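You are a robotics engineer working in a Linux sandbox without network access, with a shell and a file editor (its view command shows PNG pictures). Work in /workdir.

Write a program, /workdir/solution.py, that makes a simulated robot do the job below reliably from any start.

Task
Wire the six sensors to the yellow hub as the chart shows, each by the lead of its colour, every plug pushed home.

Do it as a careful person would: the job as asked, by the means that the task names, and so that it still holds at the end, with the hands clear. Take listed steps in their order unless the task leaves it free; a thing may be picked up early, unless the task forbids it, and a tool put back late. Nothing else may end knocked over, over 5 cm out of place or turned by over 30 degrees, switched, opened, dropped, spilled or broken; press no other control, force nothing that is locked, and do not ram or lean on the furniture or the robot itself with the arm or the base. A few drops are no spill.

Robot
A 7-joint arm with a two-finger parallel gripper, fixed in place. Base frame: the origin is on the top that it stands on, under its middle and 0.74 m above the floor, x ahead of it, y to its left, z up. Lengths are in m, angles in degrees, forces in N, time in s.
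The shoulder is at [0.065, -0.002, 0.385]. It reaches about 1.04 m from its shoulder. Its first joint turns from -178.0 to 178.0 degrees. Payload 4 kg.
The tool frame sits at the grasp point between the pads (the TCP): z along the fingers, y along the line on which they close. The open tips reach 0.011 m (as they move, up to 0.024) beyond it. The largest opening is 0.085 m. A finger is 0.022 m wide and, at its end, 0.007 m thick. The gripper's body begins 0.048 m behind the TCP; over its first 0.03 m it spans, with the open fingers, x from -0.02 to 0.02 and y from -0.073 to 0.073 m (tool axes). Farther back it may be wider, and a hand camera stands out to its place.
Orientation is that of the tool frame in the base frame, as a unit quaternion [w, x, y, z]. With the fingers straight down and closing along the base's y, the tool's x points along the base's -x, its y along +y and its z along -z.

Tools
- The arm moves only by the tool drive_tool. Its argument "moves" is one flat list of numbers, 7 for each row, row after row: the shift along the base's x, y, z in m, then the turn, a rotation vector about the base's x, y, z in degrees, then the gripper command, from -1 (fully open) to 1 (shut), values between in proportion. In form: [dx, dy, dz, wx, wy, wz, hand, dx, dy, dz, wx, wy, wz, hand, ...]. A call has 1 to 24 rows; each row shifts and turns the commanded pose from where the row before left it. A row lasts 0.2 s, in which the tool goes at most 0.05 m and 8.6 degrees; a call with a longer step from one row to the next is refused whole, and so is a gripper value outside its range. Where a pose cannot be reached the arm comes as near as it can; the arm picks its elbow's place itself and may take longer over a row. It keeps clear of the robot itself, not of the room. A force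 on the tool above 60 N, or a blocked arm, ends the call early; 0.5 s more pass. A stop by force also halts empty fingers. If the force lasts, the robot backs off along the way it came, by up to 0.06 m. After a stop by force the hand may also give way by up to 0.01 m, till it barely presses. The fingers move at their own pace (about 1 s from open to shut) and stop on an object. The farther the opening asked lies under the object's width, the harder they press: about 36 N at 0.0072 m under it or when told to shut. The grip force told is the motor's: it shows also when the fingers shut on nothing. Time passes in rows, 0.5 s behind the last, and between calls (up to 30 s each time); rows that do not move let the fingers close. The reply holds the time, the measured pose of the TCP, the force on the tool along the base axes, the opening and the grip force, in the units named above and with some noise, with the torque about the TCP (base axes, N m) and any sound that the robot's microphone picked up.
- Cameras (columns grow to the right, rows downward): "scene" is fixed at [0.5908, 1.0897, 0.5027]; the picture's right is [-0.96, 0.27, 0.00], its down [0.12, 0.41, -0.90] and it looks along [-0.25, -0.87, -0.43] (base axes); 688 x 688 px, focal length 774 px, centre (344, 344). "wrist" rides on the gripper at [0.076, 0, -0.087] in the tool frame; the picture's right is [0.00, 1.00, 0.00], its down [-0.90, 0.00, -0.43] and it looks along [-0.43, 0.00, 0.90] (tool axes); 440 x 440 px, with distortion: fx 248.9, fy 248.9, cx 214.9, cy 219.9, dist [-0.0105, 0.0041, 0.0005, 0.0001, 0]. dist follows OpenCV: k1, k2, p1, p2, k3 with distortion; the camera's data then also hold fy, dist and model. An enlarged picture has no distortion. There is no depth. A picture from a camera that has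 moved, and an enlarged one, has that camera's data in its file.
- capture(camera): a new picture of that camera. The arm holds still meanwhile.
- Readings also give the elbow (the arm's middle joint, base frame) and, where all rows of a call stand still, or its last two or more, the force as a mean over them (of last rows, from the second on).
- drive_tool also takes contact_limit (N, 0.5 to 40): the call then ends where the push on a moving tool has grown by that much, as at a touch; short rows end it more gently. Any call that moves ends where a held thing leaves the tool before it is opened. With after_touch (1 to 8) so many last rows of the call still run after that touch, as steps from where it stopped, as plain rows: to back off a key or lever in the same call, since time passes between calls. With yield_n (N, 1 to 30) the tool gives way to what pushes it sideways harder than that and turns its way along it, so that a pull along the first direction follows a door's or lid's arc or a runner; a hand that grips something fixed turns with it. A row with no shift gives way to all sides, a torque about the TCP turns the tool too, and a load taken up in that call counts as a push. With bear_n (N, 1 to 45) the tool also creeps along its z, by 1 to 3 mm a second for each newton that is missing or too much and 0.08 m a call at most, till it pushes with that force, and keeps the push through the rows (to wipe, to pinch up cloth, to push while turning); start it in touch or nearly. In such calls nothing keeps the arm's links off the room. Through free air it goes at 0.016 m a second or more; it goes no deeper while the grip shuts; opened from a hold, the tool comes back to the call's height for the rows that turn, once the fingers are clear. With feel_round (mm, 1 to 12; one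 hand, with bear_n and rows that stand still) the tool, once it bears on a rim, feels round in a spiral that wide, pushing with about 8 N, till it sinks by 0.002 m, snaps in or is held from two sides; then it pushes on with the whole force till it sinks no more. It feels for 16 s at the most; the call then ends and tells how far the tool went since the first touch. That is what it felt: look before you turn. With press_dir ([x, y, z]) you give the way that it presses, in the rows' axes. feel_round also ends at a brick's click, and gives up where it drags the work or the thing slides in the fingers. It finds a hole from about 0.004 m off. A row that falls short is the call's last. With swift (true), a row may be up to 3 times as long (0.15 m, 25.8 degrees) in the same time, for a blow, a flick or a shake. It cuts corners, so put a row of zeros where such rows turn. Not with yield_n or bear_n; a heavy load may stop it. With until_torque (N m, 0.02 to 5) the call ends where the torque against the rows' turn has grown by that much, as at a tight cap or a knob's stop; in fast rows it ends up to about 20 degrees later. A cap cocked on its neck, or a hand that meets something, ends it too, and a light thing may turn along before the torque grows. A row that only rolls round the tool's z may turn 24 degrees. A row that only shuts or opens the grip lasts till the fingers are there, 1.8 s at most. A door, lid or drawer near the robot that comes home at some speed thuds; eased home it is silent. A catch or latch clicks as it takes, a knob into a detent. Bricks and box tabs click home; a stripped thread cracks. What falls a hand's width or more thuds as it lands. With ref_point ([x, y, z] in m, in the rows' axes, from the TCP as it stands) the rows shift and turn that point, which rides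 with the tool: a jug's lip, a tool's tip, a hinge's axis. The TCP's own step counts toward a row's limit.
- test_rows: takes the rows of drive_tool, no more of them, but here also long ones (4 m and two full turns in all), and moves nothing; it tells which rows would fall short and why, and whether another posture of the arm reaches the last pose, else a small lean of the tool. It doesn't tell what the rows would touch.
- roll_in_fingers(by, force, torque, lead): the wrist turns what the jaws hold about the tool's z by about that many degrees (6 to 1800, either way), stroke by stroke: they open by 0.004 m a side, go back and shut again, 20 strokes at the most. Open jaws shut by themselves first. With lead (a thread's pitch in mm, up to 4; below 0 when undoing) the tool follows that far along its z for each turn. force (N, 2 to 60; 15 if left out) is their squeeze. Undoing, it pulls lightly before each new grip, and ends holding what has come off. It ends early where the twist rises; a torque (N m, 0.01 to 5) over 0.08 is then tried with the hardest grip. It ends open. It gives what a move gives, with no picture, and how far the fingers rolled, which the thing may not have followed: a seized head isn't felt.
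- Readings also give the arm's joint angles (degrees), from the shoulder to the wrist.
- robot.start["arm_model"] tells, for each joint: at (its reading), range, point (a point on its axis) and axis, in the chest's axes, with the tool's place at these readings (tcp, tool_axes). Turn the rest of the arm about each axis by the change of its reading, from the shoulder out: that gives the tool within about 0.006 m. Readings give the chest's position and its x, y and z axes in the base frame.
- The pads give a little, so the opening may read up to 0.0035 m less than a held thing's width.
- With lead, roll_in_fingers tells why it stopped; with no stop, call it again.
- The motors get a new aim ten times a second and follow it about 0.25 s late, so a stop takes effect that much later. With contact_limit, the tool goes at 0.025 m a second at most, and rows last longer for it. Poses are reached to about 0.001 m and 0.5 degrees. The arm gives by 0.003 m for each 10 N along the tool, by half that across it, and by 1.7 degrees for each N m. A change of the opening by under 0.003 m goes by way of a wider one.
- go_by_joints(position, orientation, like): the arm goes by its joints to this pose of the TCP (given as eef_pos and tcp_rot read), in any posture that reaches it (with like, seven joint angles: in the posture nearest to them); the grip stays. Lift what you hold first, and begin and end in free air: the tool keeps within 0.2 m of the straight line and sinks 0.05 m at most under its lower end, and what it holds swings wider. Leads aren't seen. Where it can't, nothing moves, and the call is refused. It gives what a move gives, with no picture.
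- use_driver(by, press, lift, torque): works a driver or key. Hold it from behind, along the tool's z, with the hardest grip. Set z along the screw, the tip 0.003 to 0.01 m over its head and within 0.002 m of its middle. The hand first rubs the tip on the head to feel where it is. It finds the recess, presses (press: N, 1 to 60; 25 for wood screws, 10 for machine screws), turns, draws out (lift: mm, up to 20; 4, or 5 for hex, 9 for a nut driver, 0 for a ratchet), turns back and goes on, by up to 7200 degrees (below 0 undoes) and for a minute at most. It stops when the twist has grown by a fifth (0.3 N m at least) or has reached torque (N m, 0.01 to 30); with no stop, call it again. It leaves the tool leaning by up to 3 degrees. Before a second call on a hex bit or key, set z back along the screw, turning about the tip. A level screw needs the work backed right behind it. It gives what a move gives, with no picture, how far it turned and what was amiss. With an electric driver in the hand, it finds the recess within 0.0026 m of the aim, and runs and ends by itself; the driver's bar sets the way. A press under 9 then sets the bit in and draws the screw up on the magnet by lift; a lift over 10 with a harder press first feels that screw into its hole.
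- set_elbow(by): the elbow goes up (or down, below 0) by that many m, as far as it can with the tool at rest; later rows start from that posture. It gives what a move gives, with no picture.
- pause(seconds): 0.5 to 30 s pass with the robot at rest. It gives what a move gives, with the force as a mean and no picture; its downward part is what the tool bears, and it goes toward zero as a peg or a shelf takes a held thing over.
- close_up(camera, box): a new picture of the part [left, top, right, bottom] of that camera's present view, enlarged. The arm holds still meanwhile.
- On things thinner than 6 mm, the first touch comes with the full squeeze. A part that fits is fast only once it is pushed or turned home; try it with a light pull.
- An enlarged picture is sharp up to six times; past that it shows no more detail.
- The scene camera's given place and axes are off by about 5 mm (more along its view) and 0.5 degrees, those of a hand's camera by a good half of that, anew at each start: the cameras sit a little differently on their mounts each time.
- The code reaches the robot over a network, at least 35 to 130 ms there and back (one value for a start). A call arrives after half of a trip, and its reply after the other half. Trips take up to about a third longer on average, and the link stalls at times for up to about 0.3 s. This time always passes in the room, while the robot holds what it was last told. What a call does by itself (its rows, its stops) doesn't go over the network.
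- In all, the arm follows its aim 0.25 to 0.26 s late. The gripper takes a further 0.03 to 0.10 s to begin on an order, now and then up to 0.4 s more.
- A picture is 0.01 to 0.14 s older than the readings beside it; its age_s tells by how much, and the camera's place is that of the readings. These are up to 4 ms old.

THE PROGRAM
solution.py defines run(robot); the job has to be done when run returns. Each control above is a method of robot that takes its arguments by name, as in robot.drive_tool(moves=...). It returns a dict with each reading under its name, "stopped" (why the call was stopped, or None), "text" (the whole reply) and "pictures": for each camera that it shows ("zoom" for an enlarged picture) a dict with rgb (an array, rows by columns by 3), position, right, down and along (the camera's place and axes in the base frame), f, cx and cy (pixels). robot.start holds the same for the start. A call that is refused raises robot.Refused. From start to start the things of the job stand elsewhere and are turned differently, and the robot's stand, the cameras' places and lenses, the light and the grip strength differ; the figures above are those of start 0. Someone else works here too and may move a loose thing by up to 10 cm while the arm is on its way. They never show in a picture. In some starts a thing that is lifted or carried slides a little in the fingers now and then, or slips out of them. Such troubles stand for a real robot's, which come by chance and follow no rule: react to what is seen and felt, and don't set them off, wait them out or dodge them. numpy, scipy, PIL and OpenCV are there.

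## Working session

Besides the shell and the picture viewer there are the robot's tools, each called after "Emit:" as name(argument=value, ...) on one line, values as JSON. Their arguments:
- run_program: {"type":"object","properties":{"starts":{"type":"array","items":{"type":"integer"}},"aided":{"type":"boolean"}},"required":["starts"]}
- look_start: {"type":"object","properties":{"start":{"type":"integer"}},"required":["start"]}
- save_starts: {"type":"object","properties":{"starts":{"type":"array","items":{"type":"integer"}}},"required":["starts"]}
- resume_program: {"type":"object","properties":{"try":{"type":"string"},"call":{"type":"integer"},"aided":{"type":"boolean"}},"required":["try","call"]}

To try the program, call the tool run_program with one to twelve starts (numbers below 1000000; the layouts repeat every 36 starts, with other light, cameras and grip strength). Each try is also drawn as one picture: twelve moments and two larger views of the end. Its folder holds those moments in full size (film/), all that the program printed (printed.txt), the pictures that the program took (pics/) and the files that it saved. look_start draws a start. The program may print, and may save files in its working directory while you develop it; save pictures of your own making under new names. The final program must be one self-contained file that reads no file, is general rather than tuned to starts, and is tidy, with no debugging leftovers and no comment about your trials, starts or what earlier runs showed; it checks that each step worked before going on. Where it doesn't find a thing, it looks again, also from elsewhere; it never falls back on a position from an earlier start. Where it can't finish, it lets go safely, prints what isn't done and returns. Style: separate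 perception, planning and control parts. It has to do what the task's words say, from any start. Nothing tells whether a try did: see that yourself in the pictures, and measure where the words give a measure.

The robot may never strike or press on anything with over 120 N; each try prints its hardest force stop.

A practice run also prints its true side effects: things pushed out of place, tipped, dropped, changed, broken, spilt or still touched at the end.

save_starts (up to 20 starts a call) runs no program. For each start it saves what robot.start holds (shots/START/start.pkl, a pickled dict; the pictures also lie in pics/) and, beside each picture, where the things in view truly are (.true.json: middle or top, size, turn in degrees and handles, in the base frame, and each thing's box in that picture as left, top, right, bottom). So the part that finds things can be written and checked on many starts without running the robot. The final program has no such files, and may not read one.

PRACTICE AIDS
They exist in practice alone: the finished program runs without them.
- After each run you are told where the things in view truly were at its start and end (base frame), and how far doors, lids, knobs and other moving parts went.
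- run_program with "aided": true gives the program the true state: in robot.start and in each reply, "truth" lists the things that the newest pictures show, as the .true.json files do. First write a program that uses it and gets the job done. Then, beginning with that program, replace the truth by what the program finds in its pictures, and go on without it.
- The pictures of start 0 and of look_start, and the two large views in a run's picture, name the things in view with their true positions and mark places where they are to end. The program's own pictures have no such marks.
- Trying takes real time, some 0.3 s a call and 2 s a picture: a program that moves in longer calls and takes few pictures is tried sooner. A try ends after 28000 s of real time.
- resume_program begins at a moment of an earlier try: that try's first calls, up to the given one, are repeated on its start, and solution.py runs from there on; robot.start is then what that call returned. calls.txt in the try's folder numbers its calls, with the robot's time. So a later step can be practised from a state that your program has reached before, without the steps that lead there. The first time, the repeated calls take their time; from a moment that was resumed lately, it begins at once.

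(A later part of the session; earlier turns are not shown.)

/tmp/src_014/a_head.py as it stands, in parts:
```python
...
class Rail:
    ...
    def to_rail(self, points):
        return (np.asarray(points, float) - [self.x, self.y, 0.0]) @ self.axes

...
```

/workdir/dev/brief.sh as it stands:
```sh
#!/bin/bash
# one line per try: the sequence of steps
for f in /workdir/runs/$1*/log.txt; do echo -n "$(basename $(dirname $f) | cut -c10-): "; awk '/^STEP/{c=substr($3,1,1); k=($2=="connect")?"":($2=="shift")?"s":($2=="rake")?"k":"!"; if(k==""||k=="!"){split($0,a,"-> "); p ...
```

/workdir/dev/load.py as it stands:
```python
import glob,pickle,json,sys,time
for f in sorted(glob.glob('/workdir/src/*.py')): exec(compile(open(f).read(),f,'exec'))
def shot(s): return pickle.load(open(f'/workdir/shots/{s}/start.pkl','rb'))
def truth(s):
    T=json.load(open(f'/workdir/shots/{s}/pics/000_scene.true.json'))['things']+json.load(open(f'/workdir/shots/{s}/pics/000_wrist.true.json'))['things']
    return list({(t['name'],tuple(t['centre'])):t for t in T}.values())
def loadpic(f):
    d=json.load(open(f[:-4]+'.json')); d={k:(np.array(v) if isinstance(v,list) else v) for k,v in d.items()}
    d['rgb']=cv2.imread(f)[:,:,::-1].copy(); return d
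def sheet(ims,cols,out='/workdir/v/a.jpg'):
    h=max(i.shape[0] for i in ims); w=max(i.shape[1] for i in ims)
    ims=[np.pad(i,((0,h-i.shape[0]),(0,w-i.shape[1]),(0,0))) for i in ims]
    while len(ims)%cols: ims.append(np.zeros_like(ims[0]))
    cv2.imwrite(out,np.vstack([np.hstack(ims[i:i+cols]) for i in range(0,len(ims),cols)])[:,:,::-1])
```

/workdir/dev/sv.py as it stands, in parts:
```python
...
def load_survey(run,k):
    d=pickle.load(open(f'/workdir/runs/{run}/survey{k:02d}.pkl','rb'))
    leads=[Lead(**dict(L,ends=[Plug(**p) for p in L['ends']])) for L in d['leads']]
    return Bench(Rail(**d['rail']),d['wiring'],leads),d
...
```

Emit:
run_program(starts=[749208,315733,889430,437343,952432,828881,887202,783559,639668,48621,563674,929759])

```text
start 749208: the program ran to its end; ended at 1000 s after 637 calls; force stops 0; side effects: none; picture: runs/016_start749208/film.png
truly, at the start (base frame, m): yellow lead middle [0.621, 0.177, 0.003]; yellow plug middle [0.825, 0.171, 0.008], turned 84.0 degrees; yellow plug middle [0.416, 0.186, 0.008], turned 85.0 degrees; green lead middle [0.675, 0.224, 0.003]; green plug middle [0.879, 0.21, 0.008], turned 91.0 degrees; green plug middle [0.472, 0.232, 0.008], turned -86.0 degrees; purple lead middle [0.642, 0.076, 0.003]; purple plug middle [0.846, 0.058, 0.008], turned 82.0 degrees; purple plug middle [0.439, 0.096, 0.008], turned 83.0 degrees; orange lead middle [0.512, 0.232, 0.003]; orange plug middle [0.711, 0.187, 0.008], turned 66.0 degrees; orange plug middle [0.312, 0.272, 0.008], turned 75.0 degrees; blue lead middle [0.496, 0.064, 0.003]; blue plug middle [0.7, 0.05, 0.008], turned 76.0 degrees; blue plug middle [0.292, 0.071, 0.008], turned 85.0 degrees; red lead middle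 [0.471, 0.139, 0.003]
truly, at the end (base frame, m): yellow lead middle [0.667, 0.092, 0.027]; yellow plug middle [0.795, 0.006, 0.045], turned 7.0 degrees; yellow plug middle [0.539, 0.006, 0.045], turned 54.0 degrees; green lead middle [0.679, 0.111, 0.025]; green plug middle [0.74, 0.006, 0.045], turned 0.0 degrees; green plug middle [0.615, 0.006, 0.045], turned 0.0 degrees; purple lead middle [0.566, 0.097, 0.021]; purple plug middle [0.685, 0.006, 0.045], turned -89.0 degrees; purple plug middle [0.463, 0.006, 0.045], turned 170.0 degrees; orange lead middle [0.465, 0.102, 0.03]; orange plug middle [0.577, 0.006, 0.045], turned -180.0 degrees; orange plug middle [0.355, 0.006, 0.045], turned 134.0 degrees; blue lead middle [0.395, 0.097, 0.025]; blue plug middle [0.425, 0.006, 0.045], turned 69.0 degrees; blue plug middle [0.3, 0.006, 0.045], turned 3.0 degrees; red lead middle [0.373, 0.093, 0.03]
All twelve plugs are home.
surveys 16 calls 637 real 2580

start 315733: the program ran to its end; ended at 1167 s after 743 calls; force stops 0; side effects: none; picture: runs/016_start315733/film.png
truly, at the start (base frame, m): yellow lead middle [0.691, 0.367, 0.004]; yellow plug middle [0.896, 0.36, 0.008], turned 79.0 degrees; yellow plug middle [0.487, 0.359, 0.008], turned -172.0 degrees; green lead middle [0.551, 0.363, 0.003]; green plug middle [0.753, 0.341, 0.008], turned 67.0 degrees; green plug middle [0.347, 0.361, 0.008], turned 89.0 degrees; purple lead middle [0.703, 0.252, 0.003]; purple plug middle [0.901, 0.204, 0.008], turned 72.0 degrees; purple plug middle [0.505, 0.304, 0.008], turned 72.0 degrees; orange lead middle [0.419, 0.39, 0.003]; orange plug middle [0.623, 0.4, 0.008], turned 94.0 degrees; orange plug middle [0.215, 0.38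, 0.008], turned 95.0 degrees; blue lead middle [0.494, 0.222, 0.003]; blue plug middle [0.698, 0.224, 0.008], turned 86.0 degrees; blue plug middle [0.289, 0.223, 0.008], turned 86.0 degrees; red lead middle [0.463, 0.327, 0.003]
truly, at the end (base frame, m): yellow lead middle [0.667, 0.29, 0.035]; yellow plug middle [0.795, 0.206, 0.045], turned 0.0 degrees; yellow plug middle [0.539, 0.206, 0.045], turned 0.0 degrees; green lead middle [0.68, 0.31, 0.023]; green plug middle [0.74, 0.206, 0.045], turned -4.0 degrees; green plug middle [0.615, 0.206, 0.045], turned -35.0 degrees; purple lead middle [0.572, 0.3, 0.025]; purple plug middle [0.685, 0.206, 0.046], turned 179.0 degrees; purple plug middle [0.463, 0.206, 0.045], turned 179.0 degrees; orange lead middle [0.466, 0.301, 0.028]; orange plug middle [0.577, 0.206, 0.045], turned 133.0 degrees; orange plug middle [0.355, 0.206, 0.045], turned 159.0 degrees; blue lead middle [0.362, 0.31, 0.022]; blue plug middle [0.425, 0.206, 0.045], turned -165.0 degrees; blue plug middle [0.3, 0.206, 0.045], turned 0.0 degrees; red lead middle [0.374, 0.294, 0.033]
All twelve plugs are home.
surveys 19 calls 743 real 3053

start 889430: the program ran to its end; ended at 1199 s after 765 calls; force stops 0; side effects: none; picture: runs/016_start889430/film.png
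truly, at the start (base frame, m): yellow lead middle [0.478, 0.258, 0.005]; yellow plug middle [0.676, 0.216, 0.008], turned -98.0 degrees; yellow plug middle [0.285, 0.319, 0.008], turned 80.0 degrees; green lead middle [0.604, 0.406, 0.003]; green plug middle [0.809, 0.398, 0.008], turned 84.0 degrees; green plug middle [0.4, 0.417, 0.008], turned 83.0 degrees; purple lead middle [0.499, 0.243, 0.005]; purple plug middle [0.701, 0.269, 0.008], turned -86.0 degrees; purple plug middle [0.297, 0.252, 0.008], turned 79.0 degrees; orange lead middle [0.394, 0.341, 0.003]; orange plug middle [0.597, 0.364, 0.008], turned 89.0 degrees; orange plug middle [0.191, 0.321, 0.008], turned 88.0 degrees; blue lead middle [0.357, 0.218, 0.003]; blue plug middle [0.561, 0.204, 0.008], turned 81.0 degrees; blue plug middle [0.153, 0.235, 0.008], turned 81.0 degrees; red lead middle [0.379, 0.272, 0.003]
truly, at the end (base frame, m): yellow lead middle [0.615, 0.243, 0.029]; yellow plug middle [0.745, 0.156, 0.045], turned -66.0 degrees; yellow plug middle [0.489, 0.156, 0.045], turned 0.0 degrees; green lead middle [0.626, 0.262, 0.025]; green plug middle [0.69, 0.156, 0.045], turned -107.0 degrees; green plug middle [0.565, 0.156, 0.045], turned -144.0 degrees; purple lead middle [0.53, 0.25, 0.027]; purple plug middle [0.635, 0.156, 0.045], turned 179.0 degrees; purple plug middle [0.413, 0.156, 0.045], turned 180.0 degrees; orange lead middle [0.415, 0.25, 0.026]; orange plug middle [0.527, 0.156, 0.045], turned -172.0 degrees; orange plug middle [0.305, 0.156, 0.045], turned -50.0 degrees; blue lead middle [0.312, 0.261, 0.022]; blue plug middle [0.375, 0.156, 0.045], turned -5.0 degrees; blue plug middle [0.25, 0.156, 0.044], turned 8.0 degrees; red lead middle [0.324, 0.242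, 0.026]
All twelve plugs are home.
surveys 19 calls 765 real 3081

start 437343: the program ran to its end; ended at 977 s after 627 calls; force stops 0; side effects: none; picture: runs/016_start437343/film.png
truly, at the start (base frame, m): yellow lead middle [0.469, 0.322, 0.003]; yellow plug middle [0.669, 0.281, 0.008], turned 66.0 degrees; yellow plug middle [0.269, 0.366, 0.008], turned 66.0 degrees; green lead middle [0.556, 0.373, 0.003]; green plug middle [0.76, 0.385, 0.008], turned 90.0 degrees; green plug middle [0.352, 0.364, 0.008], turned 89.0 degrees; purple lead middle [0.503, 0.179, 0.003]; purple plug middle [0.705, 0.15, 0.008], turned 83.0 degrees; purple plug middle [0.301, 0.209, 0.008], turned 82.0 degrees; orange lead middle [0.287, 0.309, 0.006]; orange plug middle [0.46, 0.399, 0.008], turned -45.0 degrees; orange plug middle [0.086, 0.291, 0.008], turned 93.0 degrees; blue lead middle [0.371, 0.14, 0.003]; blue plug middle [0.571, 0.11, 0.008], turned 63.0 degrees; blue plug middle [0.167, 0.136, 0.008], turned 87.0 degrees; red lead middle [0.407, 0.244, 0.003]
truly, at the end (base frame, m): yellow lead middle [0.621, 0.192, 0.027]; yellow plug middle [0.745, 0.106, 0.045], turned -78.0 degrees; yellow plug middle [0.489, 0.106, 0.045], turned 34.0 degrees; green lead middle [0.628, 0.211, 0.023]; green plug middle [0.69, 0.106, 0.045], turned -26.0 degrees; green plug middle [0.565, 0.106, 0.045], turned -136.0 degrees; purple lead middle [0.516, 0.197, 0.022]; purple plug middle [0.635, 0.106, 0.045], turned 13.0 degrees; purple plug middle [0.413, 0.106, 0.045], turned 167.0 degrees; orange lead middle [0.416, 0.203, 0.032]; orange plug middle [0.527, 0.106, 0.045], turned -179.0 degrees; orange plug middle [0.305, 0.106, 0.045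], turned 179.0 degrees; blue lead middle [0.346, 0.197, 0.026]; blue plug middle [0.375, 0.106, 0.045], turned -180.0 degrees; blue plug middle [0.25, 0.106, 0.045], turned 0.0 degrees; red lead middle [0.322, 0.193, 0.031]
All twelve plugs are home.
surveys 16 calls 627 real 2539

start 952432: the program ran to its end; ended at 1053 s after 691 calls; force stops 0; side effects: none; picture: runs/016_start952432/film.png
truly, at the start (base frame, m): yellow lead middle [0.531, 0.408, 0.003]; yellow plug middle [0.735, 0.401, 0.008], turned 81.0 degrees; yellow plug middle [0.327, 0.406, 0.008], turned 89.0 degrees; green lead middle [0.515, 0.466, 0.005]; green plug middle [0.719, 0.472, 0.008], turned 82.0 degrees; green plug middle [0.316, 0.426, 0.008], turned 115.0 degrees; purple lead middle [0.646, 0.315, 0.003]; purple plug middle [0.847, 0.275, 0.008], turned 75.0 degrees; purple plug middle [0.446, 0.358, 0.008], turned 75.0 degrees; orange lead middle [0.421, 0.475, 0.003]; orange plug middle [0.624, 0.453, 0.008], turned 73.0 degrees; orange plug middle [0.218, 0.498, 0.008], turned 77.0 degrees; blue lead middle [0.552, 0.288, 0.003]; blue plug middle [0.755, 0.266, 0.008], turned 78.0 degrees; blue plug middle [0.349, 0.313, 0.008], turned 79.0 degrees; red lead middle [0.362, 0.337, 0.003]
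truly, at the end (base frame, m): yellow lead middle [0.667, 0.341, 0.026]; yellow plug middle [0.795, 0.256, 0.045], turned 0.0 degrees; yellow plug middle [0.539, 0.256, 0.045], turned -41.0 degrees; green lead middle [0.656, 0.348, 0.029]; green plug middle [0.74, 0.256, 0.046], turned 178.0 degrees; green plug middle [0.615, 0.256, 0.045], turned -179.0 degrees; purple lead middle [0.572, 0.349, 0.021]; purple plug middle [0.685, 0.256, 0.045], turned 180.0 degrees; purple plug middle [0.463, 0.256, 0.045], turned 51.0 degrees; orange lead middle [0.497, 0.32, 0.038]; orange plug middle [0.577, 0.256, 0.045], turned -179.0 degrees; orange plug middle [0.355, 0.256, 0.045], turned 155.0 degrees; blue lead middle [0.366, 0.361, 0.022]; blue plug middle [0.424, 0.256, 0.044], turned -177.0 degrees; blue plug middle [0.3, 0.256, 0.045], turned 170.0 degrees; red lead middle [0.371, 0.341, 0.022]
All twelve plugs are home.
surveys 17 calls 691 real 2709

start 828881: the program ran to its end; ended at 1122 s after 697 calls; force stops 0; side effects: none; picture: runs/016_start828881/film.png
truly, at the start (base frame, m): yellow lead middle [0.269, -0.47, 0.003]; yellow plug middle [0.305, -0.671, 0.008], turned -1.0 degrees; yellow plug middle [0.24, -0.267, 0.008], turned -6.0 degrees; green lead middle [0.382, -0.562, 0.003]; green plug middle [0.368, -0.766, 0.008], turned -7.0 degrees; green plug middle [0.399, -0.358, 0.008], turned -10.0 degrees; purple lead middle [0.211, -0.472, 0.004]; purple plug middle [0.253, -0.673, 0.008], turned 6.0 degrees; purple plug middle [0.169, -0.272, 0.008], turned 101.0 degrees; orange lead middle [0.376, -0.421, 0.004]; orange plug middle [0.414, -0.622, 0.008], turned 34.0 degrees; orange plug middle [0.363, -0.218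, 0.008], turned -8.0 degrees; blue lead middle [0.191, -0.388, 0.003]; blue plug middle [0.203, -0.593, 0.008], turned 1.0 degrees; blue plug middle [0.182, -0.184, 0.008], turned 3.0 degrees; red lead middle [0.261, -0.383, 0.004]
truly, at the end (base frame, m): yellow lead middle [0.242, -0.617, 0.028]; yellow plug middle [0.156, -0.745, 0.045], turned -94.0 degrees; yellow plug middle [0.156, -0.489, 0.045], turned -91.0 degrees; green lead middle [0.262, -0.619, 0.024]; green plug middle [0.156, -0.69, 0.045], turned -12.0 degrees; green plug middle [0.156, -0.565, 0.045], turned 66.0 degrees; purple lead middle [0.244, -0.522, 0.024]; purple plug middle [0.156, -0.635, 0.045], turned -96.0 degrees; purple plug middle [0.156, -0.413, 0.045], turned 47.0 degrees; orange lead middle [0.251, -0.416, 0.028]; orange plug middle [0.156, -0.527, 0.045], turned -81.0 degrees; orange plug middle [0.156, -0.305, 0.045], turned 93.0 degrees; blue lead middle [0.245, -0.343, 0.022]; blue plug middle [0.156, -0.375, 0.045], turned 2.0 degrees; blue plug middle [0.156, -0.25, 0.045], turned -87.0 degrees; red lead middle [0.242, -0.323, 0.029]
green lead: there is no room to grip the plug; looking again
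All twelve plugs are home.
surveys 19 calls 697 real 3018

start 887202: the program ran to its end; ended at 1111 s after 683 calls; force stops 0; side effects: none; picture: runs/016_start887202/film.png
truly, at the start (base frame, m): yellow lead middle [0.626, 0.427, 0.003]; yellow plug middle [0.831, 0.432, 0.008], turned 87.0 degrees; yellow plug middle [0.422, 0.424, 0.008], turned 88.0 degrees; green lead middle [0.539, 0.522, 0.003]; green plug middle [0.743, 0.532, 0.008], turned 89.0 degrees; green plug middle [0.335, 0.516, 0.008], turned 88.0 degrees; purple lead middle [0.638, 0.259, 0.003]; purple plug middle [0.842, 0.243, 0.008], turned 78.0 degrees; purple plug middle [0.434, 0.276, 0.008], turned 82.0 degrees; orange lead middle [0.301, 0.43, 0.003]; orange plug middle [0.502, 0.462, 0.008], turned 95.0 degrees; orange plug middle [0.098, 0.4, 0.008], turned 95.0 degrees; blue lead middle [0.302, 0.271, 0.003]; blue plug middle [0.505, 0.295, 0.008], turned 104.0 degrees; blue plug middle [0.099, 0.249, 0.008], turned 100.0 degrees; red lead middle [0.458, 0.328, 0.003]
truly, at the end (base frame, m): yellow lead middle [0.613, 0.342, 0.028]; yellow plug middle [0.745, 0.256, 0.045], turned -1.0 degrees; yellow plug middle [0.489, 0.256, 0.045], turned 162.0 degrees; green lead middle [0.627, 0.363, 0.025]; green plug middle [0.69, 0.256, 0.046], turned 168.0 degrees; green plug middle [0.565, 0.256, 0.045], turned 92.0 degrees; purple lead middle [0.522, 0.349, 0.022]; purple plug middle [0.635, 0.256, 0.045], turned -178.0 degrees; purple plug middle [0.413, 0.256, 0.045], turned 1.0 degrees; orange lead middle [0.415, 0.351, 0.03]; orange plug middle [0.527, 0.256, 0.045], turned -49.0 degrees; orange plug middle [0.305, 0.256, 0.045], turned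 -174.0 degrees; blue lead middle [0.312, 0.361, 0.024]; blue plug middle [0.375, 0.256, 0.045], turned 2.0 degrees; blue plug middle [0.25, 0.256, 0.045], turned -4.0 degrees; red lead middle [0.325, 0.343, 0.027]
purple lead: something is under the fingers; looking again
All twelve plugs are home.
surveys 18 calls 683 real 3029

start 783559: the program ran to its end; ended at 974 s after 615 calls; force stops 0; side effects: none; picture: runs/016_start783559/film.png
truly, at the start (base frame, m): yellow lead middle [0.489, 0.319, 0.004]; yellow plug middle [0.691, 0.348, 0.008], turned 90.0 degrees; yellow plug middle [0.289, 0.277, 0.008], turned -175.0 degrees; green lead middle [0.47, 0.396, 0.003]; green plug middle [0.674, 0.394, 0.008], turned 85.0 degrees; green plug middle [0.266, 0.413, 0.008], turned 74.0 degrees; purple lead middle [0.663, 0.158, 0.003]; purple plug middle [0.865, 0.128, 0.008], turned 74.0 degrees; purple plug middle [0.461, 0.188, 0.008], turned 79.0 degrees; orange lead middle [0.394, 0.374, 0.003]; orange plug middle [0.597, 0.353, 0.008], turned 80.0 degrees; orange plug middle [0.191, 0.398, 0.008], turned 81.0 degrees; blue lead middle [0.466, 0.211, 0.003]; blue plug middle [0.668, 0.179, 0.008], turned 74.0 degrees; blue plug middle [0.264, 0.246, 0.008], turned 74.0 degrees; red lead middle [0.365, 0.312, 0.003]
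truly, at the end (base frame, m): yellow lead middle [0.617, 0.243, 0.029]; yellow plug middle [0.745, 0.156, 0.045], turned 86.0 degrees; yellow plug middle [0.489, 0.156, 0.046], turned -172.0 degrees; green lead middle [0.628, 0.262, 0.026]; green plug middle [0.69, 0.156, 0.045], turned -27.0 degrees; green plug middle [0.565, 0.156, 0.045], turned 4.0 degrees; purple lead middle [0.524, 0.249, 0.024]; purple plug middle [0.635, 0.156, 0.045], turned -1.0 degrees; purple plug middle [0.413, 0.156, 0.045], turned -1.0 degrees; orange lead middle [0.417, 0.251, 0.028]; orange plug middle [0.527, 0.156, 0.045], turned -3.0 degrees; orange plug middle [0.305, 0.156, 0.045], turned 86.0 degrees; blue lead middle [0.312, 0.26, 0.022]; blue plug middle [0.375, 0.156, 0.045], turned 151.0 degrees; blue plug middle [0.25, 0.156, 0.045], turned 6.0 degrees; red lead middle [0.322, 0.244, 0.033]
blue lead: something is under the fingers; looking again
yellow lead: something is under the fingers; looking again
All twelve plugs are home.
surveys 16 calls 615 real 2618

start 639668: the program ran to its end; ended at 985 s after 626 calls; force stops 0; side effects: none; picture: runs/016_start639668/film.png
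truly, at the start (base frame, m): yellow lead middle [0.539, 0.364, 0.003]; yellow plug middle [0.743, 0.349, 0.008], turned 82.0 degrees; yellow plug middle [0.335, 0.382, 0.008], turned 82.0 degrees; green lead middle [0.48, 0.461, 0.003]; green plug middle [0.685, 0.465, 0.008], turned 88.0 degrees; green plug middle [0.276, 0.459, 0.008], turned 87.0 degrees; purple lead middle [0.648, 0.272, 0.003]; purple plug middle [0.847, 0.321, 0.008], turned 94.0 degrees; purple plug middle [0.449, 0.226, 0.008], turned 95.0 degrees; orange lead middle [0.448, 0.425, 0.003]; orange plug middle [0.653, 0.426, 0.008], turned 86.0 degrees; orange plug middle [0.243, 0.427, 0.008], turned 87.0 degrees; blue lead middle [0.402, 0.255, 0.003]; blue plug middle [0.598, 0.309, 0.008], turned 109.0 degrees; blue plug middle [0.2, 0.234, 0.008], turned 88.0 degrees; red lead middle [0.395, 0.354, 0.003]
truly, at the end (base frame, m): yellow lead middle [0.667, 0.292, 0.03]; yellow plug middle [0.795, 0.206, 0.045], turned 0.0 degrees; yellow plug middle [0.539, 0.206, 0.045], turned -6.0 degrees; green lead middle [0.678, 0.312, 0.026]; green plug middle [0.74, 0.206, 0.045], turned 1.0 degrees; green plug middle [0.615, 0.206, 0.045], turned 167.0 degrees; purple lead middle [0.559, 0.295, 0.026]; purple plug middle [0.685, 0.206, 0.045], turned -119.0 degrees; purple plug middle [0.463, 0.206, 0.045], turned 1.0 degrees; orange lead middle [0.465, 0.301, 0.028]; orange plug middle [0.577, 0.206, 0.045], turned -63.0 degrees; orange plug middle [0.355, 0.206, 0.045], turned -179.0 degrees; blue lead middle [0.387, 0.3, 0.022]; blue plug middle [0.425, 0.206, 0.045], turned 47.0 degrees; blue plug middle [0.3, 0.206, 0.045], turned 0.0 degrees; red lead middle [0.374, 0.293, 0.029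]
All twelve plugs are home.
surveys 16 calls 626 real 2546

start 48621: the program ran to its end; ended at 1048 s after 694 calls; force stops 0; side effects: sw green b on the floor; sw green on the floor; picture: runs/016_start48621/film.png
truly, at the start (base frame, m): yellow lead middle [0.46, 0.374, 0.004]; yellow plug middle [0.663, 0.359, 0.008], turned 92.0 degrees; yellow plug middle [0.258, 0.399, 0.008], turned -159.0 degrees; green lead middle [0.497, 0.362, 0.004]; green plug middle [0.69, 0.427, 0.008], turned 93.0 degrees; green plug middle [0.3, 0.313, 0.008], turned 96.0 degrees; purple lead middle [0.558, 0.259, 0.003]; purple plug middle [0.76, 0.277, 0.008], turned 99.0 degrees; purple plug middle [0.356, 0.276, 0.008], turned 77.0 degrees; orange lead middle [0.346, 0.389, 0.003]; orange plug middle [0.546, 0.426, 0.008], turned 114.0 degrees; orange plug middle [0.145, 0.354, 0.008], turned 105.0 degrees; blue lead middle [0.488, 0.185, 0.003]; blue plug middle [0.692, 0.19, 0.008], turned 85.0 degrees; blue plug middle [0.283, 0.182, 0.008], turned 72.0 degrees; red lead middle [0.361, 0.213, 0.004]
truly, at the end (base frame, m): yellow lead middle [0.618, 0.242, 0.026]; yellow plug middle [0.745, 0.156, 0.045], turned -20.0 degrees; yellow plug middle [0.489, 0.156, 0.044], turned 2.0 degrees; green lead middle [0.558, 0.558, -0.737]; purple lead middle [0.527, 0.248, 0.02]; purple plug middle [0.635, 0.156, 0.045], turned -27.0 degrees; purple plug middle [0.413, 0.156, 0.045], turned 97.0 degrees; orange lead middle [0.419, 0.249, 0.022]; orange plug middle [0.527, 0.156, 0.045], turned -10.0 degrees; orange plug middle [0.305, 0.156, 0.045], turned 23.0 degrees; blue lead middle [0.35, 0.235, 0.027]; blue plug middle [0.375, 0.156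, 0.045], turned 180.0 degrees; blue plug middle [0.25, 0.156, 0.045], turned -177.0 degrees; red lead middle [0.333, 0.235, 0.021]; red plug middle [0.451, 0.156, 0.045], turned -175.0 degrees; red plug middle [0.195, 0.156, 0.045], turned 4.0 degrees
Stopped: no way was found to get hold of the remaining plugs.  Not done: green lead to sensor B, green lead to hub port 1.
surveys 20 calls 694 real 2844

start 563674: the program ran to its end; ended at 1139 s after 731 calls; force stops 0; side effects: none; picture: runs/016_start563674/film.png
truly, at the start (base frame, m): yellow lead middle [0.662, 0.275, 0.003]; yellow plug middle [0.867, 0.271, 0.008], turned 85.0 degrees; yellow plug middle [0.458, 0.282, 0.008], turned 85.0 degrees; green lead middle [0.53, 0.327, 0.003]; green plug middle [0.733, 0.302, 0.008], turned 79.0 degrees; green plug middle [0.328, 0.354, 0.008], turned 79.0 degrees; purple lead middle [0.535, 0.175, 0.004]; purple plug middle [0.729, 0.227, 0.008], turned 125.0 degrees; purple plug middle [0.34, 0.19, 0.008], turned -5.0 degrees; orange lead middle [0.441, 0.302, 0.003]; orange plug middle [0.646, 0.298, 0.008], turned 85.0 degrees; orange plug middle [0.237, 0.31, 0.008], turned 85.0 degrees; blue lead middle [0.445, 0.137, 0.003]; blue plug middle [0.648, 0.159, 0.008], turned 89.0 degrees; blue plug middle [0.241, 0.119, 0.008], turned 90.0 degrees; red lead middle [0.521, 0.213, 0.003]
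truly, at the end (base frame, m): yellow lead middle [0.664, 0.193, 0.027]; yellow plug middle [0.795, 0.106, 0.045], turned -180.0 degrees; yellow plug middle [0.539, 0.106, 0.045], turned 179.0 degrees; green lead middle [0.678, 0.211, 0.023]; green plug middle [0.74, 0.106, 0.045], turned 74.0 degrees; green plug middle [0.615, 0.106, 0.045], turned 11.0 degrees; purple lead middle [0.567, 0.198, 0.022]; purple plug middle [0.685, 0.106, 0.044], turned -88.0 degrees; purple plug middle [0.463, 0.106, 0.045], turned -180.0 degrees; orange lead middle [0.462, 0.202, 0.032]; orange plug middle [0.577, 0.106, 0.045], turned 180.0 degrees; orange plug middle [0.355, 0.106, 0.045], turned 1.0 degrees; blue lead middle [0.397, 0.196, 0.027]; blue plug middle [0.425, 0.106, 0.045], turned 92.0 degrees; blue plug middle [0.3, 0.106, 0.045], turned 5.0 degrees; red lead middle [0.368, 0.191, 0.033]
All twelve plugs are home.
surveys 19 calls 731 real 3109

start 929759: the program ran to its end; ended at 1096 s after 746 calls; force stops 0; side effects: none; picture: runs/016_start929759/film.png
truly, at the start (base frame, m): yellow lead middle [0.627, 0.309, 0.003]; yellow plug middle [0.831, 0.301, 0.008], turned 84.0 degrees; yellow plug middle [0.422, 0.319, 0.008], turned 84.0 degrees; green lead middle [0.576, 0.389, 0.004]; green plug middle [0.779, 0.363, 0.008], turned 79.0 degrees; green plug middle [0.375, 0.428, 0.008], turned 166.0 degrees; purple lead middle [0.625, 0.177, 0.003]; purple plug middle [0.829, 0.182, 0.008], turned 86.0 degrees; purple plug middle [0.42, 0.177, 0.008], turned 84.0 degrees; orange lead middle [0.366, 0.402, 0.003]; orange plug middle [0.57, 0.417, 0.008], turned 106.0 degrees; orange plug middle [0.163, 0.386, 0.008], turned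 101.0 degrees; blue lead middle [0.501, 0.187, 0.003]; blue plug middle [0.705, 0.191, 0.008], turned 83.0 degrees; blue plug middle [0.296, 0.186, 0.008], turned 83.0 degrees; red lead middle [0.381, 0.198, 0.005]
truly, at the end (base frame, m): yellow lead middle [0.617, 0.242, 0.025]; yellow plug middle [0.745, 0.156, 0.045], turned -9.0 degrees; yellow plug middle [0.489, 0.156, 0.045], turned 154.0 degrees; green lead middle [0.597, 0.248, 0.026]; green plug middle [0.69, 0.156, 0.045], turned 91.0 degrees; green plug middle [0.565, 0.156, 0.046], turned -96.0 degrees; purple lead middle [0.526, 0.248, 0.02]; purple plug middle [0.635, 0.156, 0.045], turned -180.0 degrees; purple plug middle [0.413, 0.156, 0.045], turned 177.0 degrees; orange lead middle [0.427, 0.249, 0.029]; orange plug middle [0.526, 0.156, 0.045], turned -78.0 degrees; orange plug middle [0.305, 0.156, 0.045], turned 33.0 degrees; blue lead middle [0.312, 0.261, 0.022]; blue plug middle [0.375, 0.156, 0.045], turned -180.0 degrees; blue plug middle [0.25, 0.156, 0.045], turned 149.0 degrees; red lead middle [0.322, 0.242, 0.03]
All twelve plugs are home.
surveys 18 calls 746 real 2927
```

```bash
cd /workdir; dev/brief.sh 016; grep -E "^(STEP|SURVEY)|MISHAP|SHAKE|thud" runs/016_start48621/log.txt | cut -c1-200; cat dev/sv.py
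```

```text
315733:  bE b6 p5 pC o2 oD s:r rF k:r r4 gB s:g g1 s:y s:y y3 s:y yA
437343:  k:b bE b6 pC p5 rF s:r r4 yA s:y y3 o2 oD gB g1
48621:  s:b p5 pC k:b bE b6 s:r rF r4 oD o2 yA k:y s:y[thud] s:y y3(3)
563674:  k:b bE b6 pC p5 rF k:r s:r k:r r4 y3 s:y s:y yA oD o2 gB g1
639668:  p5 k:p pC bE k:b b6 rF s:r r4 oD o2 yA y3 gB g1
749208:  bE b6 s:p pC p5 rF r4 y3 yA oD k:o o2 s:g gB g1
783559:  bE[X] bE b6 p5 pC oD o2 yA s:y[X] k:y y3 rF r4 gB g1
828881:  pC s:p s:p p5 bE b6 rF k:r r4 yA k:y y3 o2 oD gB[X] g1 s:g gB
887202:  b6 s:b bE p5 s:p[X] k:p pC r4 rF y3 s:y yA o2 oD g1 s:g gB
889430:  bE b6 rF r4 yA s:y oD o2 k:y y3 pC(2) s:p s:p p5 g1 s:g gB !bE
929759:  s:b k:p p5 pC bE k:b b6 rF r4 y3 yA oD o2 gB k:g g1 !o2
952432:  bE k:b b6 s:p p5 pC rF r4 yA y3 oD o2 s:g gB(2) g1 !b6
SURVEY 1 call 37 undone 12 
STEP shift blue plug(214.9,48.9,8.6) grip (214.8,53.4,27.2) y-178.7 p0.0 r13.0 rad7.5 o27 ->  (234.8,88.1,29.2) y-178.7 p0.0 r13.0 cost 13.3
SURVEY 2 call 69 undone 12 
STEP connect purple plug(-104.7,134.1,7.5) grip (-104.7,134.1,24.6) y-6.0 p0.0 r0.0 rad7.5 o27 -> 5 (-57.0,24.4,62.1) y90.0 p0.0 r0.0 cost 12.6
SURVEY 3 call 108 undone 11 5:-1.1
STEP connect purple plug(260.5,132.1,7.5) grip (259.5,132.1,25.9) y-177.0 p8.0 r0.0 rad7.5 o27 -> C (165.0,25.4,63.4) y90.0 p8.0 r0.0 cost -1.6
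SURVEY 4 call 151 undone 10 C:-0.8 5:-0.7
STEP rake blue plug(-155.0,41.4,8.8) grip (-112.9,28.5,29.0) y90.0 p0.0 r0.0 rad2.5 o0 ->  (-112.9,103.5,29.0) y90.0 p0.0 r0.0 cost 12.2
SURVEY 5 call 182 undone 10 C:-1.0 5:-1.0
STEP connect blue plug(-154.5,104.2,7.5) grip (-153.0,99.8,27.2) y18.5 p0.0 r13.0 rad7.5 o27 -> E (-217.2,24.4,65.1) y90.0 p-0.0 r8.0 cost 9.2
SURVEY 6 call 222 undone 9 C:-0.7 5:-0.5 E:-1.4
STEP connect blue plug(94.2,110.9,7.5) grip (94.2,110.9,24.6) y167.3 p0.0 r0.0 rad7.5 o27 -> 6 (-95.0,24.4,62.1) y90.0 p0.0 r0.0 cost -3.0
SURVEY 7 call 263 undone 8 C:-0.8 5:-0.6 E:-1.8 6:-1.1
STEP shift red plug(71.1,154.2,9.1) grip (70.2,153.8,25.9) y22.3 p-8.0 r0.0 rad7.5 o22 ->  (107.8,167.5,27.9) y22.3 p-8.0 r0.0 cost 8.3
SURVEY 8 call 296 undone 8 C:-0.7 5:-0.6 E:-1.2 6:-1.1
STEP connect red plug(-264.2,53.5,7.5) grip (-263.7,56.2,27.5) y16.7 p8.0 r-7.0 rad7.5 o27 -> F (-272.2,25.6,64.9) y90.0 p8.0 r8.0 cost 8.1
SURVEY 9 call 336 undone 7 C:-0.8 5:-0.6 E:-1.6 6:-1.3 F:-0.6
STEP connect red plug(48.0,137.4,7.5) grip (48.0,137.4,29.2) y-173.0 p0.0 r0.0 rad7.5 o27 -> 4 (-19.0,24.4,66.7) y90.0 p0.0 r0.0 cost 0.0
SURVEY 10 call 377 undone 6 C:-0.8 5:-0.7 E:-1.5 6:-1.2 F:-0.7 4:-0.6
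STEP connect orange plug(-315.7,213.8,7.5) grip (-315.7,213.8,24.6) y6.7 p0.0 r0.0 rad7.5 o27 -> D (-165.0,24.4,62.1) y90.0 p0.0 r0.0 cost 7.9
SURVEY 11 call 416 undone 5 C:-1.0 5:-0.8 D:-0.4 E:-1.7 6:-1.3 F:-0.9 4:-0.8
STEP connect orange plug(67.5,286.7,7.5) grip (67.5,286.7,24.6) y-169.4 p0.0 r0.0 rad7.5 o27 -> 2 (57.0,24.4,62.1) y90.0 p0.0 r0.0 cost -2.0
SURVEY 12 call 455 undone 4 C:-0.7 5:-0.6 D:-0.2 2:-0.6 E:-1.4 6:-1.0 F:-0.5 4:-0.5
STEP connect yellow plug(184.6,218.3,7.5) grip (184.6,218.3,24.6) y178.9 p0.0 r0.0 rad7.5 o27 -> A (275.0,24.4,62.1) y90.0 p0.0 r0.0 cost 6.9
SURVEY 13 call 496 undone 3 A:0.0 C:-0.9 5:-0.7 D:-0.2 2:-0.7 E:-1.3 6:-1.2 F:-0.8 4:-0.4
STEP rake yellow plug(-55.1,152.1,9.0) grip (42.0,139.8,28.0) y8.8 p0.0 r0.0 rad2.5 o0 ->  (118.6,204.0,28.0) y8.8 p0.0 r0.0 cost 6.1
SURVEY 14 call 524 undone 3 A:-0.3 C:-1.0 5:-0.7 D:-0.5 2:-1.0 E:-1.6 6:-1.3 F:-0.6 4:-0.7
STEP shift yellow plug(9.4,196.1,7.5) grip (67.3,210.0,24.0) y9.1 p0.0 r0.0 rad2.5 o17 ->  (197.3,210.0,26.0) y9.1 p0.0 r0.0 cost 2.0
  #539 t838 drive n1 {'contact_limit': 6.0} (197.8,209.9,64.9) y8.7 p-0.2 r-0.0 F[0.5 0.6 0. ] w16.7 j[38, 76, 31, 36, -32, 71, -10] thud, thud 
SURVEY 15 call 558 undone 3 A:0.1 C:-0.8 5:-0.6 D:-0.5 2:-0.6 E:-1.5 6:-1.3 F:-0.6 4:-0.5
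STEP shift yellow plug(137.4,382.4,7.5) grip (179.6,308.6,25.4) y-57.3 p0.0 r6.0 rad2.5 o17 ->  (208.0,150.4,25.4) y-27.3 p0.0 r6.0 cost 3.0
SURVEY 16 call 592 undone 3 A:-0.2 C:-0.9 5:-0.6 D:-0.1 2:-0.7 E:-1.3 6:-1.1 F:-0.4 4:-0.4
STEP connect yellow plug(117.9,195.1,7.5) grip (117.9,195.1,24.6) y5.6 p0.0 r0.0 rad7.5 o27 -> 3 (19.0,24.4,62.1) y90.0 p0.0 r0.0 cost -3.0
SURVEY 17 call 642 undone 2 A:0.1 3:0.3 C:-0.7 5:-0.7 D:-0.7 2:-0.6 E:-1.9 6:-1.2 F:-1.1 4:-0.3
SURVEY 18 call 659 undone 2 A:-0.2 3:1.0 C:-0.4 5:-0.3 D:-0.2 2:-0.3 E:-1.4 6:-0.9 F:-0.6 4:0.2
SURVEY 19 call 675 undone 2 A:0.7 3:1.4 C:-0.3 5:-0.2 D:0.5 2:-0.1 E:-1.2 6:-0.8 F:-0.5 4:-0.1
SURVEY 20 call 692 undone 2 A:-0.3 3:0.1 C:-1.0 5:-0.8 D:-0.5 2:-1.0 E:-1.9 6:-1.4 F:-0.9 4:-0.7
# sv.py run [k ...] : plot surveys
exec(open('/workdir/dev/load.py').read()); exec(open('/workdir/dev/plot.py').read())
def load_survey(run,k):
    d=pickle.load(open(f'/workdir/runs/{run}/survey{k:02d}.pkl','rb'))
    leads=[Lead(**dict(L,ends=[Plug(**p) for p in L['ends']])) for L in d['leads']]
    return Bench(Rail(**d['rail']),d['wiring'],leads),d
if __name__=='__main__' and len(sys.argv)>1:
    ims=[]; run=None
    for a in sys.argv[1:]:
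        if '_' in a: run=a; continue
        for k in (range(int(a.split('-')[0]),int(a.split('-')[1])+1) if '-' in a else [int(a)]):
            try: b,d=load_survey(run,k)
            except FileNotFoundError: continue
            ims.append(plot_leads(b.leads,b.rail,f'{run} #{k} call {d["call"]}'))
    if len(ims)>4: ims=[cv2.resize(i,None,fx=.66,fy=.66,interpolation=cv2.INTER_AREA) for i in ims]
    sheet(ims,3 if len(ims)>4 else 2 if len(ims)>1 else 1)
```

View /workdir/runs/016_start48621/film.png

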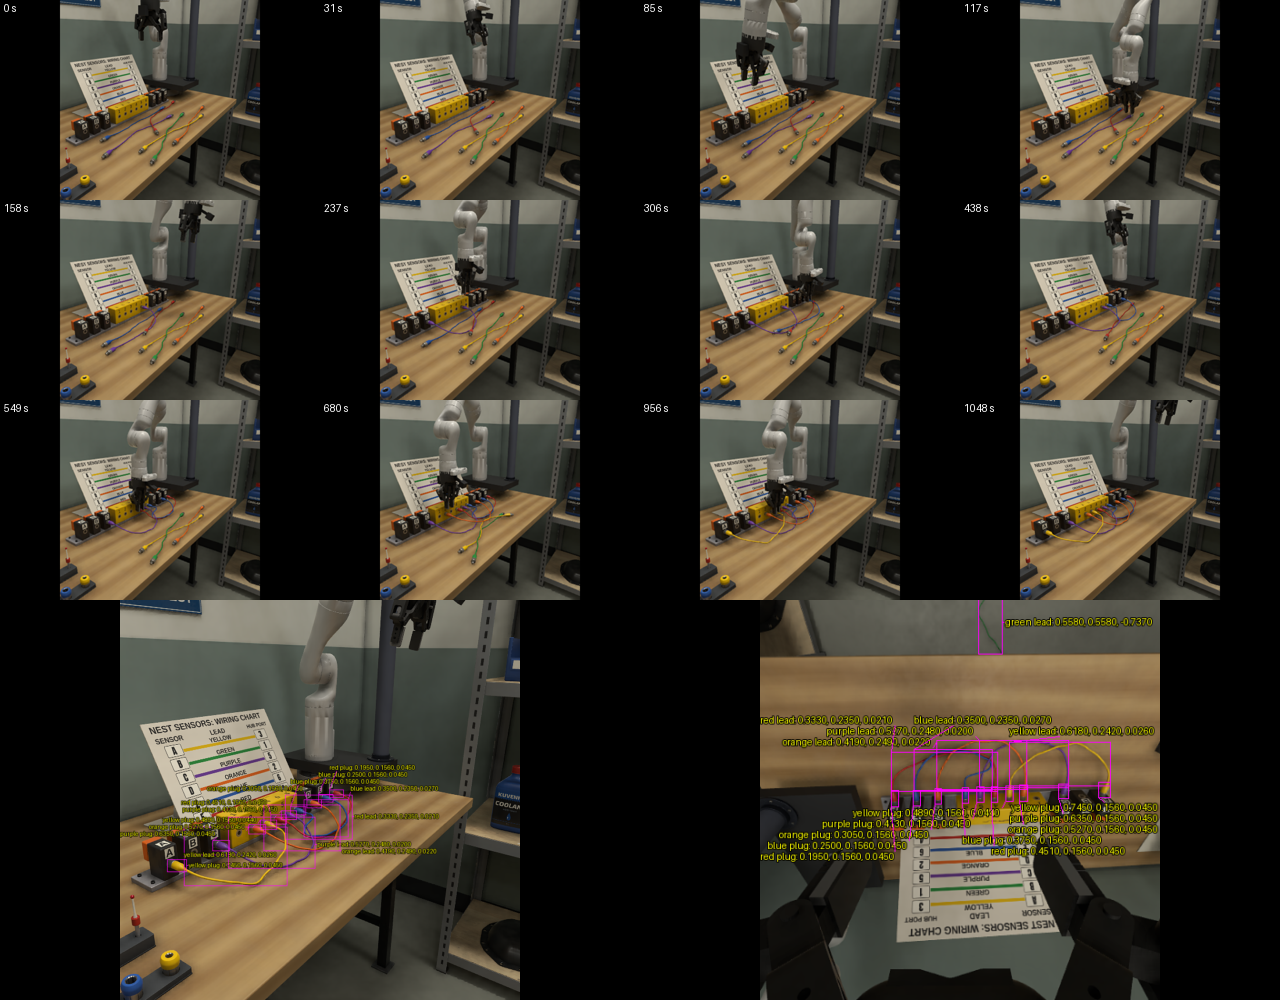

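```bash
cd /workdir; python3 dev/sv.py 016_start48621 12-15; awk '/^SURVEY 14 /,/^SURVEY 15 /' runs/016_start48621/log.txt | grep -vE "close|captu" | cut -c1-200
```

```text
SURVEY 14 call 524 undone 3 A:-0.3 C:-1.0 5:-0.7 D:-0.5 2:-1.0 E:-1.6 6:-1.3 F:-0.6 4:-0.7
STEP shift yellow plug(9.4,196.1,7.5) grip (67.3,210.0,24.0) y9.1 p0.0 r0.0 rad2.5 o17 ->  (197.3,210.0,26.0) y9.1 p0.0 r0.0 cost 2.0
  alt shift yellow plug(9.4,196.1,7.5) grip (76.8,211.4,24.0) y7.2 p0.0 r0.0 rad2.5 o17 ->  (206.8,211.4,26.0) y7.2 p0.0 r0.0 cost 2.1
  alt shift yellow plug(9.4,196.1,7.5) grip (86.5,210.1,24.9) y4.8 p0.0 r6.0 rad2.5 o17 ->  (216.5,210.1,26.9) y4.8 p0.0 r6.0 cost 2.6
  #525 t816 drive n14  (57.6,262.8,144.7) y8.9 p0.1 r0.0 F[-0.1 -0.5  0.4] w17.2 j[56, 59, 34, 66, -32, 63, -11]  
  #527 t818 drive n8  (66.6,210.2,75.3) y8.9 p0.1 r0.1 F[-0.5 -0.6  0. ] w17.2 j[52, 62, 31, 74, -35, 52, -3]  
  OFFSET [-0.1  0.5 -0. ]
  TAKE (67.3,210.5,24.0) y9.1 p0.0 r0.0 o17
  #529 t820 drive n1 {'contact_limit': 12.0} (67.8,212.2,51.1) y8.9 p-0.0 r0.1 F[0.3 0.6 0.4] w17.2 j[51, 64, 30, 73, -36, 51, -3]  
  #530 t821 drive n1 {'contact_limit': 6} (66.7,210.2,49.1) y8.9 p-0.0 r0.1 F[-0.9  1.1 -0.2] w17.2 j[51, 64, 30, 74, -36, 50, -3]  
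  #531 t822 drive n5 {'contact_limit': 6.0} (66.4,211.1,25.0) y8.9 p-0.0 r0.1 F[ 0.6 -0.1 -1.2] w17.2 j[50, 67, 29, 74, -37, 48, -2]  
  #532 t823 drive n1 {'contact_limit': 6} (66.8,209.4,24.6) y9.5 p-0.0 r0.1 F[0.4 0.3 0.2] w17.2 j[50, 67, 29, 74, -37, 48, -2]  
  #533 t824 drive n1 {'contact_limit': 6} (65.8,210.7,24.2) y9.2 p0.2 r-0.4 F[-0.4 -0.2  2.6] w17.2 j[51, 67, 29, 73, -36, 48, -3]  
  #534 t825 drive n1 {'contact_limit': 6} (67.0,210.9,24.2) y9.2 p0.2 r-0.2 F[-2.1 -0.8  5.4] w17.2 j[50, 67, 29, 73, -36, 48, -3]  
  #535 t826 drive n1  (68.3,209.5,24.3) y9.2 p-0.3 r-0.0 F[-1.  -0.9  4.2] w3.9 j[50, 67, 29, 74, -37, 48, -2]  
  #536 t832 drive n13 {'contact_limit': 4.199999999999999} (196.7,208.7,45.3) y8.7 p-0.2 r-0.0 F[-0.8 -0.4 -0.5] w3.9 j[38, 78, 32, 37, -33, 69, -9]  
  #537 t835 drive n5 {'contact_limit': 3.0} (197.0,209.7,25.1) y8.7 p-0.2 r-0.0 F[-0.5 -0.6  0. ] w3.9 j[38, 80, 31, 36, -33, 68, -9]  
  #538 t836 drive n1  (197.6,208.5,25.1) y8.7 p-0.2 r-0.0 F[0.  0.1 0.4] w16.7 j[38, 80, 31, 36, -33, 68, -9]  
  WITHDRAW
  #539 t838 drive n1 {'contact_limit': 6.0} (197.8,209.9,64.9) y8.7 p-0.2 r-0.0 F[0.5 0.6 0. ] w16.7 j[38, 76, 31, 36, -32, 71, -10] thud, thud 
  #540 t846 drive n5 {'contact_limit': 5} (189.4,203.3,258.3) y8.7 p-0.3 r-0.0 F[-0.4  0.4 -0.2] w44.6 j[37, 64, 33, 29, -29, 90, -12]  
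  #541 t849 drive n13  (-143.4,46.1,352.8) y90.3 p-18.5 r-3.6 F[-0.3  0.4  0.2] w84.9 j[44, -1, 24, 122, -20, 51, 82]  
  #545 t852 drive n7  (116.3,39.2,349.8) y90.1 p-19.9 r3.3 F[-0.2  0.   0.8] w84.9 j[22, 37, 27, 70, -36, 81, 98]  
  #546 t854 set_e n0 {'by': 0.3} (116.1,39.2,349.2) y90.1 p-19.9 r3.3 F[ 0.1 -0.5  0.2] w84.9 j[17, 36, 18, 70, -31, 78, 94]  
  #550 t856 drive n5  (115.5,182.0,354.1) y90.3 p2.7 r3.4 F[-0.6  0.4  0.4] w84.9 j[38, 51, 22, 37, -16, 97, 65]  
  #554 t858 drive n7  (-145.9,198.5,377.3) y90.3 p4.5 r-3.3 F[ 0.2 -0.   0.3] w84.9 j[74, 20, 26, 89, -3, 73, 41]  
  #555 t859 set_e n0 {'by': 0.3} (-146.0,198.5,377.2) y90.1 p4.4 r-3.2 F[ 1.   0.2 -0.6] w84.9 j[74, 20, 26, 89, -3, 73, 41]  
SURVEY 15 call 558 undone 3 A:0.1 C:-0.8 5:-0.6 D:-0.5 2:-0.6 E:-1.5 6:-1.3 F:-0.6 4:-0.5
```

View /workdir/v/a.jpg

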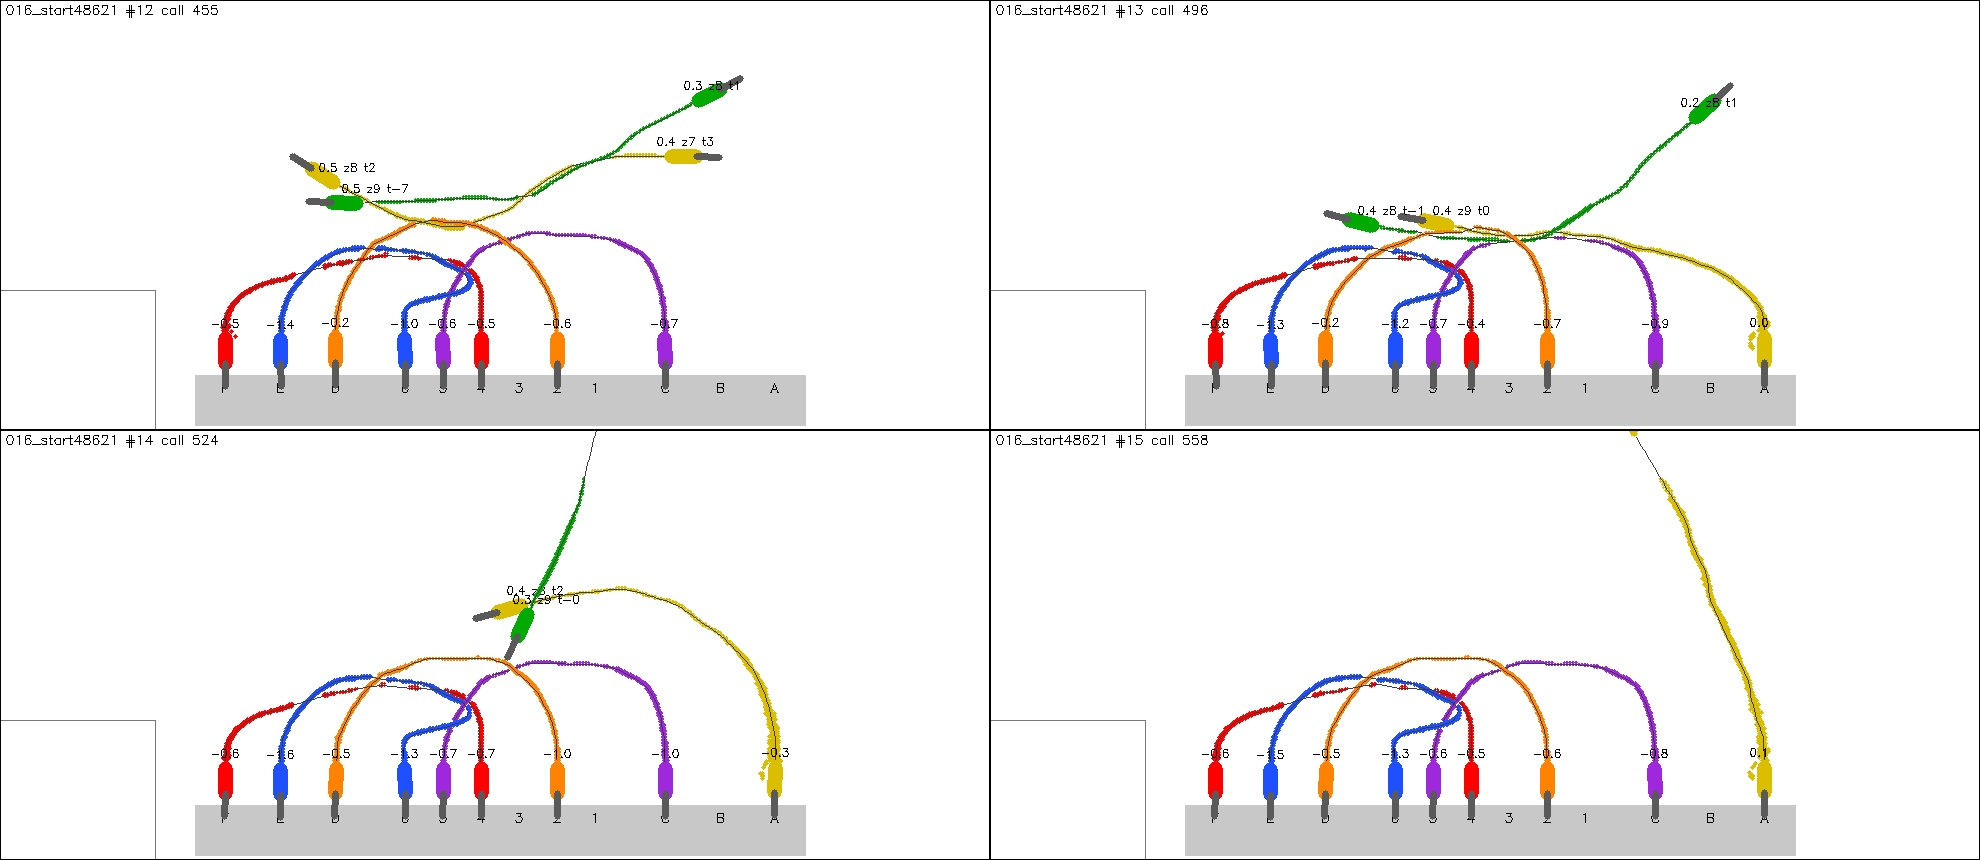

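```bash
cd /workdir; cat > dev/edge.py <<'E'
import sys; pat=sys.argv[1]; sys.argv=sys.argv[:1]
exec(open('/workdir/dev/sv.py').read())
for f in sorted(glob.glob(f'/workdir/runs/{pat}*/log.txt')):
    run=f.split('/')[3]; steps={}; k=0
    for l in open(f):
        if l.startswith('SURVEY'): k=int(l.split()[1])
        if l.startswith('STEP'): steps[k]=l.strip()
    prev={}
    for j in range(1,k+1):
        try: b,d=load_survey(run,j)
        except FileNotFoundError: continue
        for L in b.leads:
            if not L.ends: 
                print(run,j,L.colour,'MISSING'); continue
            v=max(b.rail.to_rail(L.path)[:,1].max(),max(b.rail.to_rail(p.middle)[1] for p in L.ends))
            if v>0.295 and v>prev.get(L.colour,0)+0.01:
                s=steps.get(j-1,'start start start').split()
                print(run,j,L.colour,'anch' if any(L.sockets) else 'LOOSE',f'v {prev.get(L.colour,0)*1000:.0f}->{v*1000:.0f}',[p.seen for p in L.ends],'by',s[1],s[2])
            prev[L.colour]=v
E
python3 dev/edge.py '01[0-6]' 2>&1 | grep -v MISSING | head -80
```

```text
010_start18 20 green anch v 291->307 [np.True_, np.True_] by connect green
011_start0 35 red anch v 175->306 [np.True_, np.True_] by shift red
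012_start10 1 green LOOSE v 0->295 [np.True_, np.True_] by start start
012_start15 1 orange LOOSE v 0->301 [np.True_, np.True_] by start start
013_start4 1 green LOOSE v 0->296 [np.True_, np.True_] by start start
014_start30 1 green LOOSE v 0->302 [np.True_, np.True_] by start start
015_start11098 1 green LOOSE v 0->295 [np.True_, np.True_] by start start
015_start5044 1 green LOOSE v 0->297 [np.True_, np.True_] by start start
016_start315733 13 yellow LOOSE v 257->317 [np.True_, np.True_] by shift green
016_start437343 1 orange LOOSE v 0->302 [np.True_, np.True_] by start start
016_start48621 14 green LOOSE v 266->543 [np.True_, False] by rake yellow
016_start48621 15 yellow anch v 215->382 [np.True_, False] by shift yellow
```

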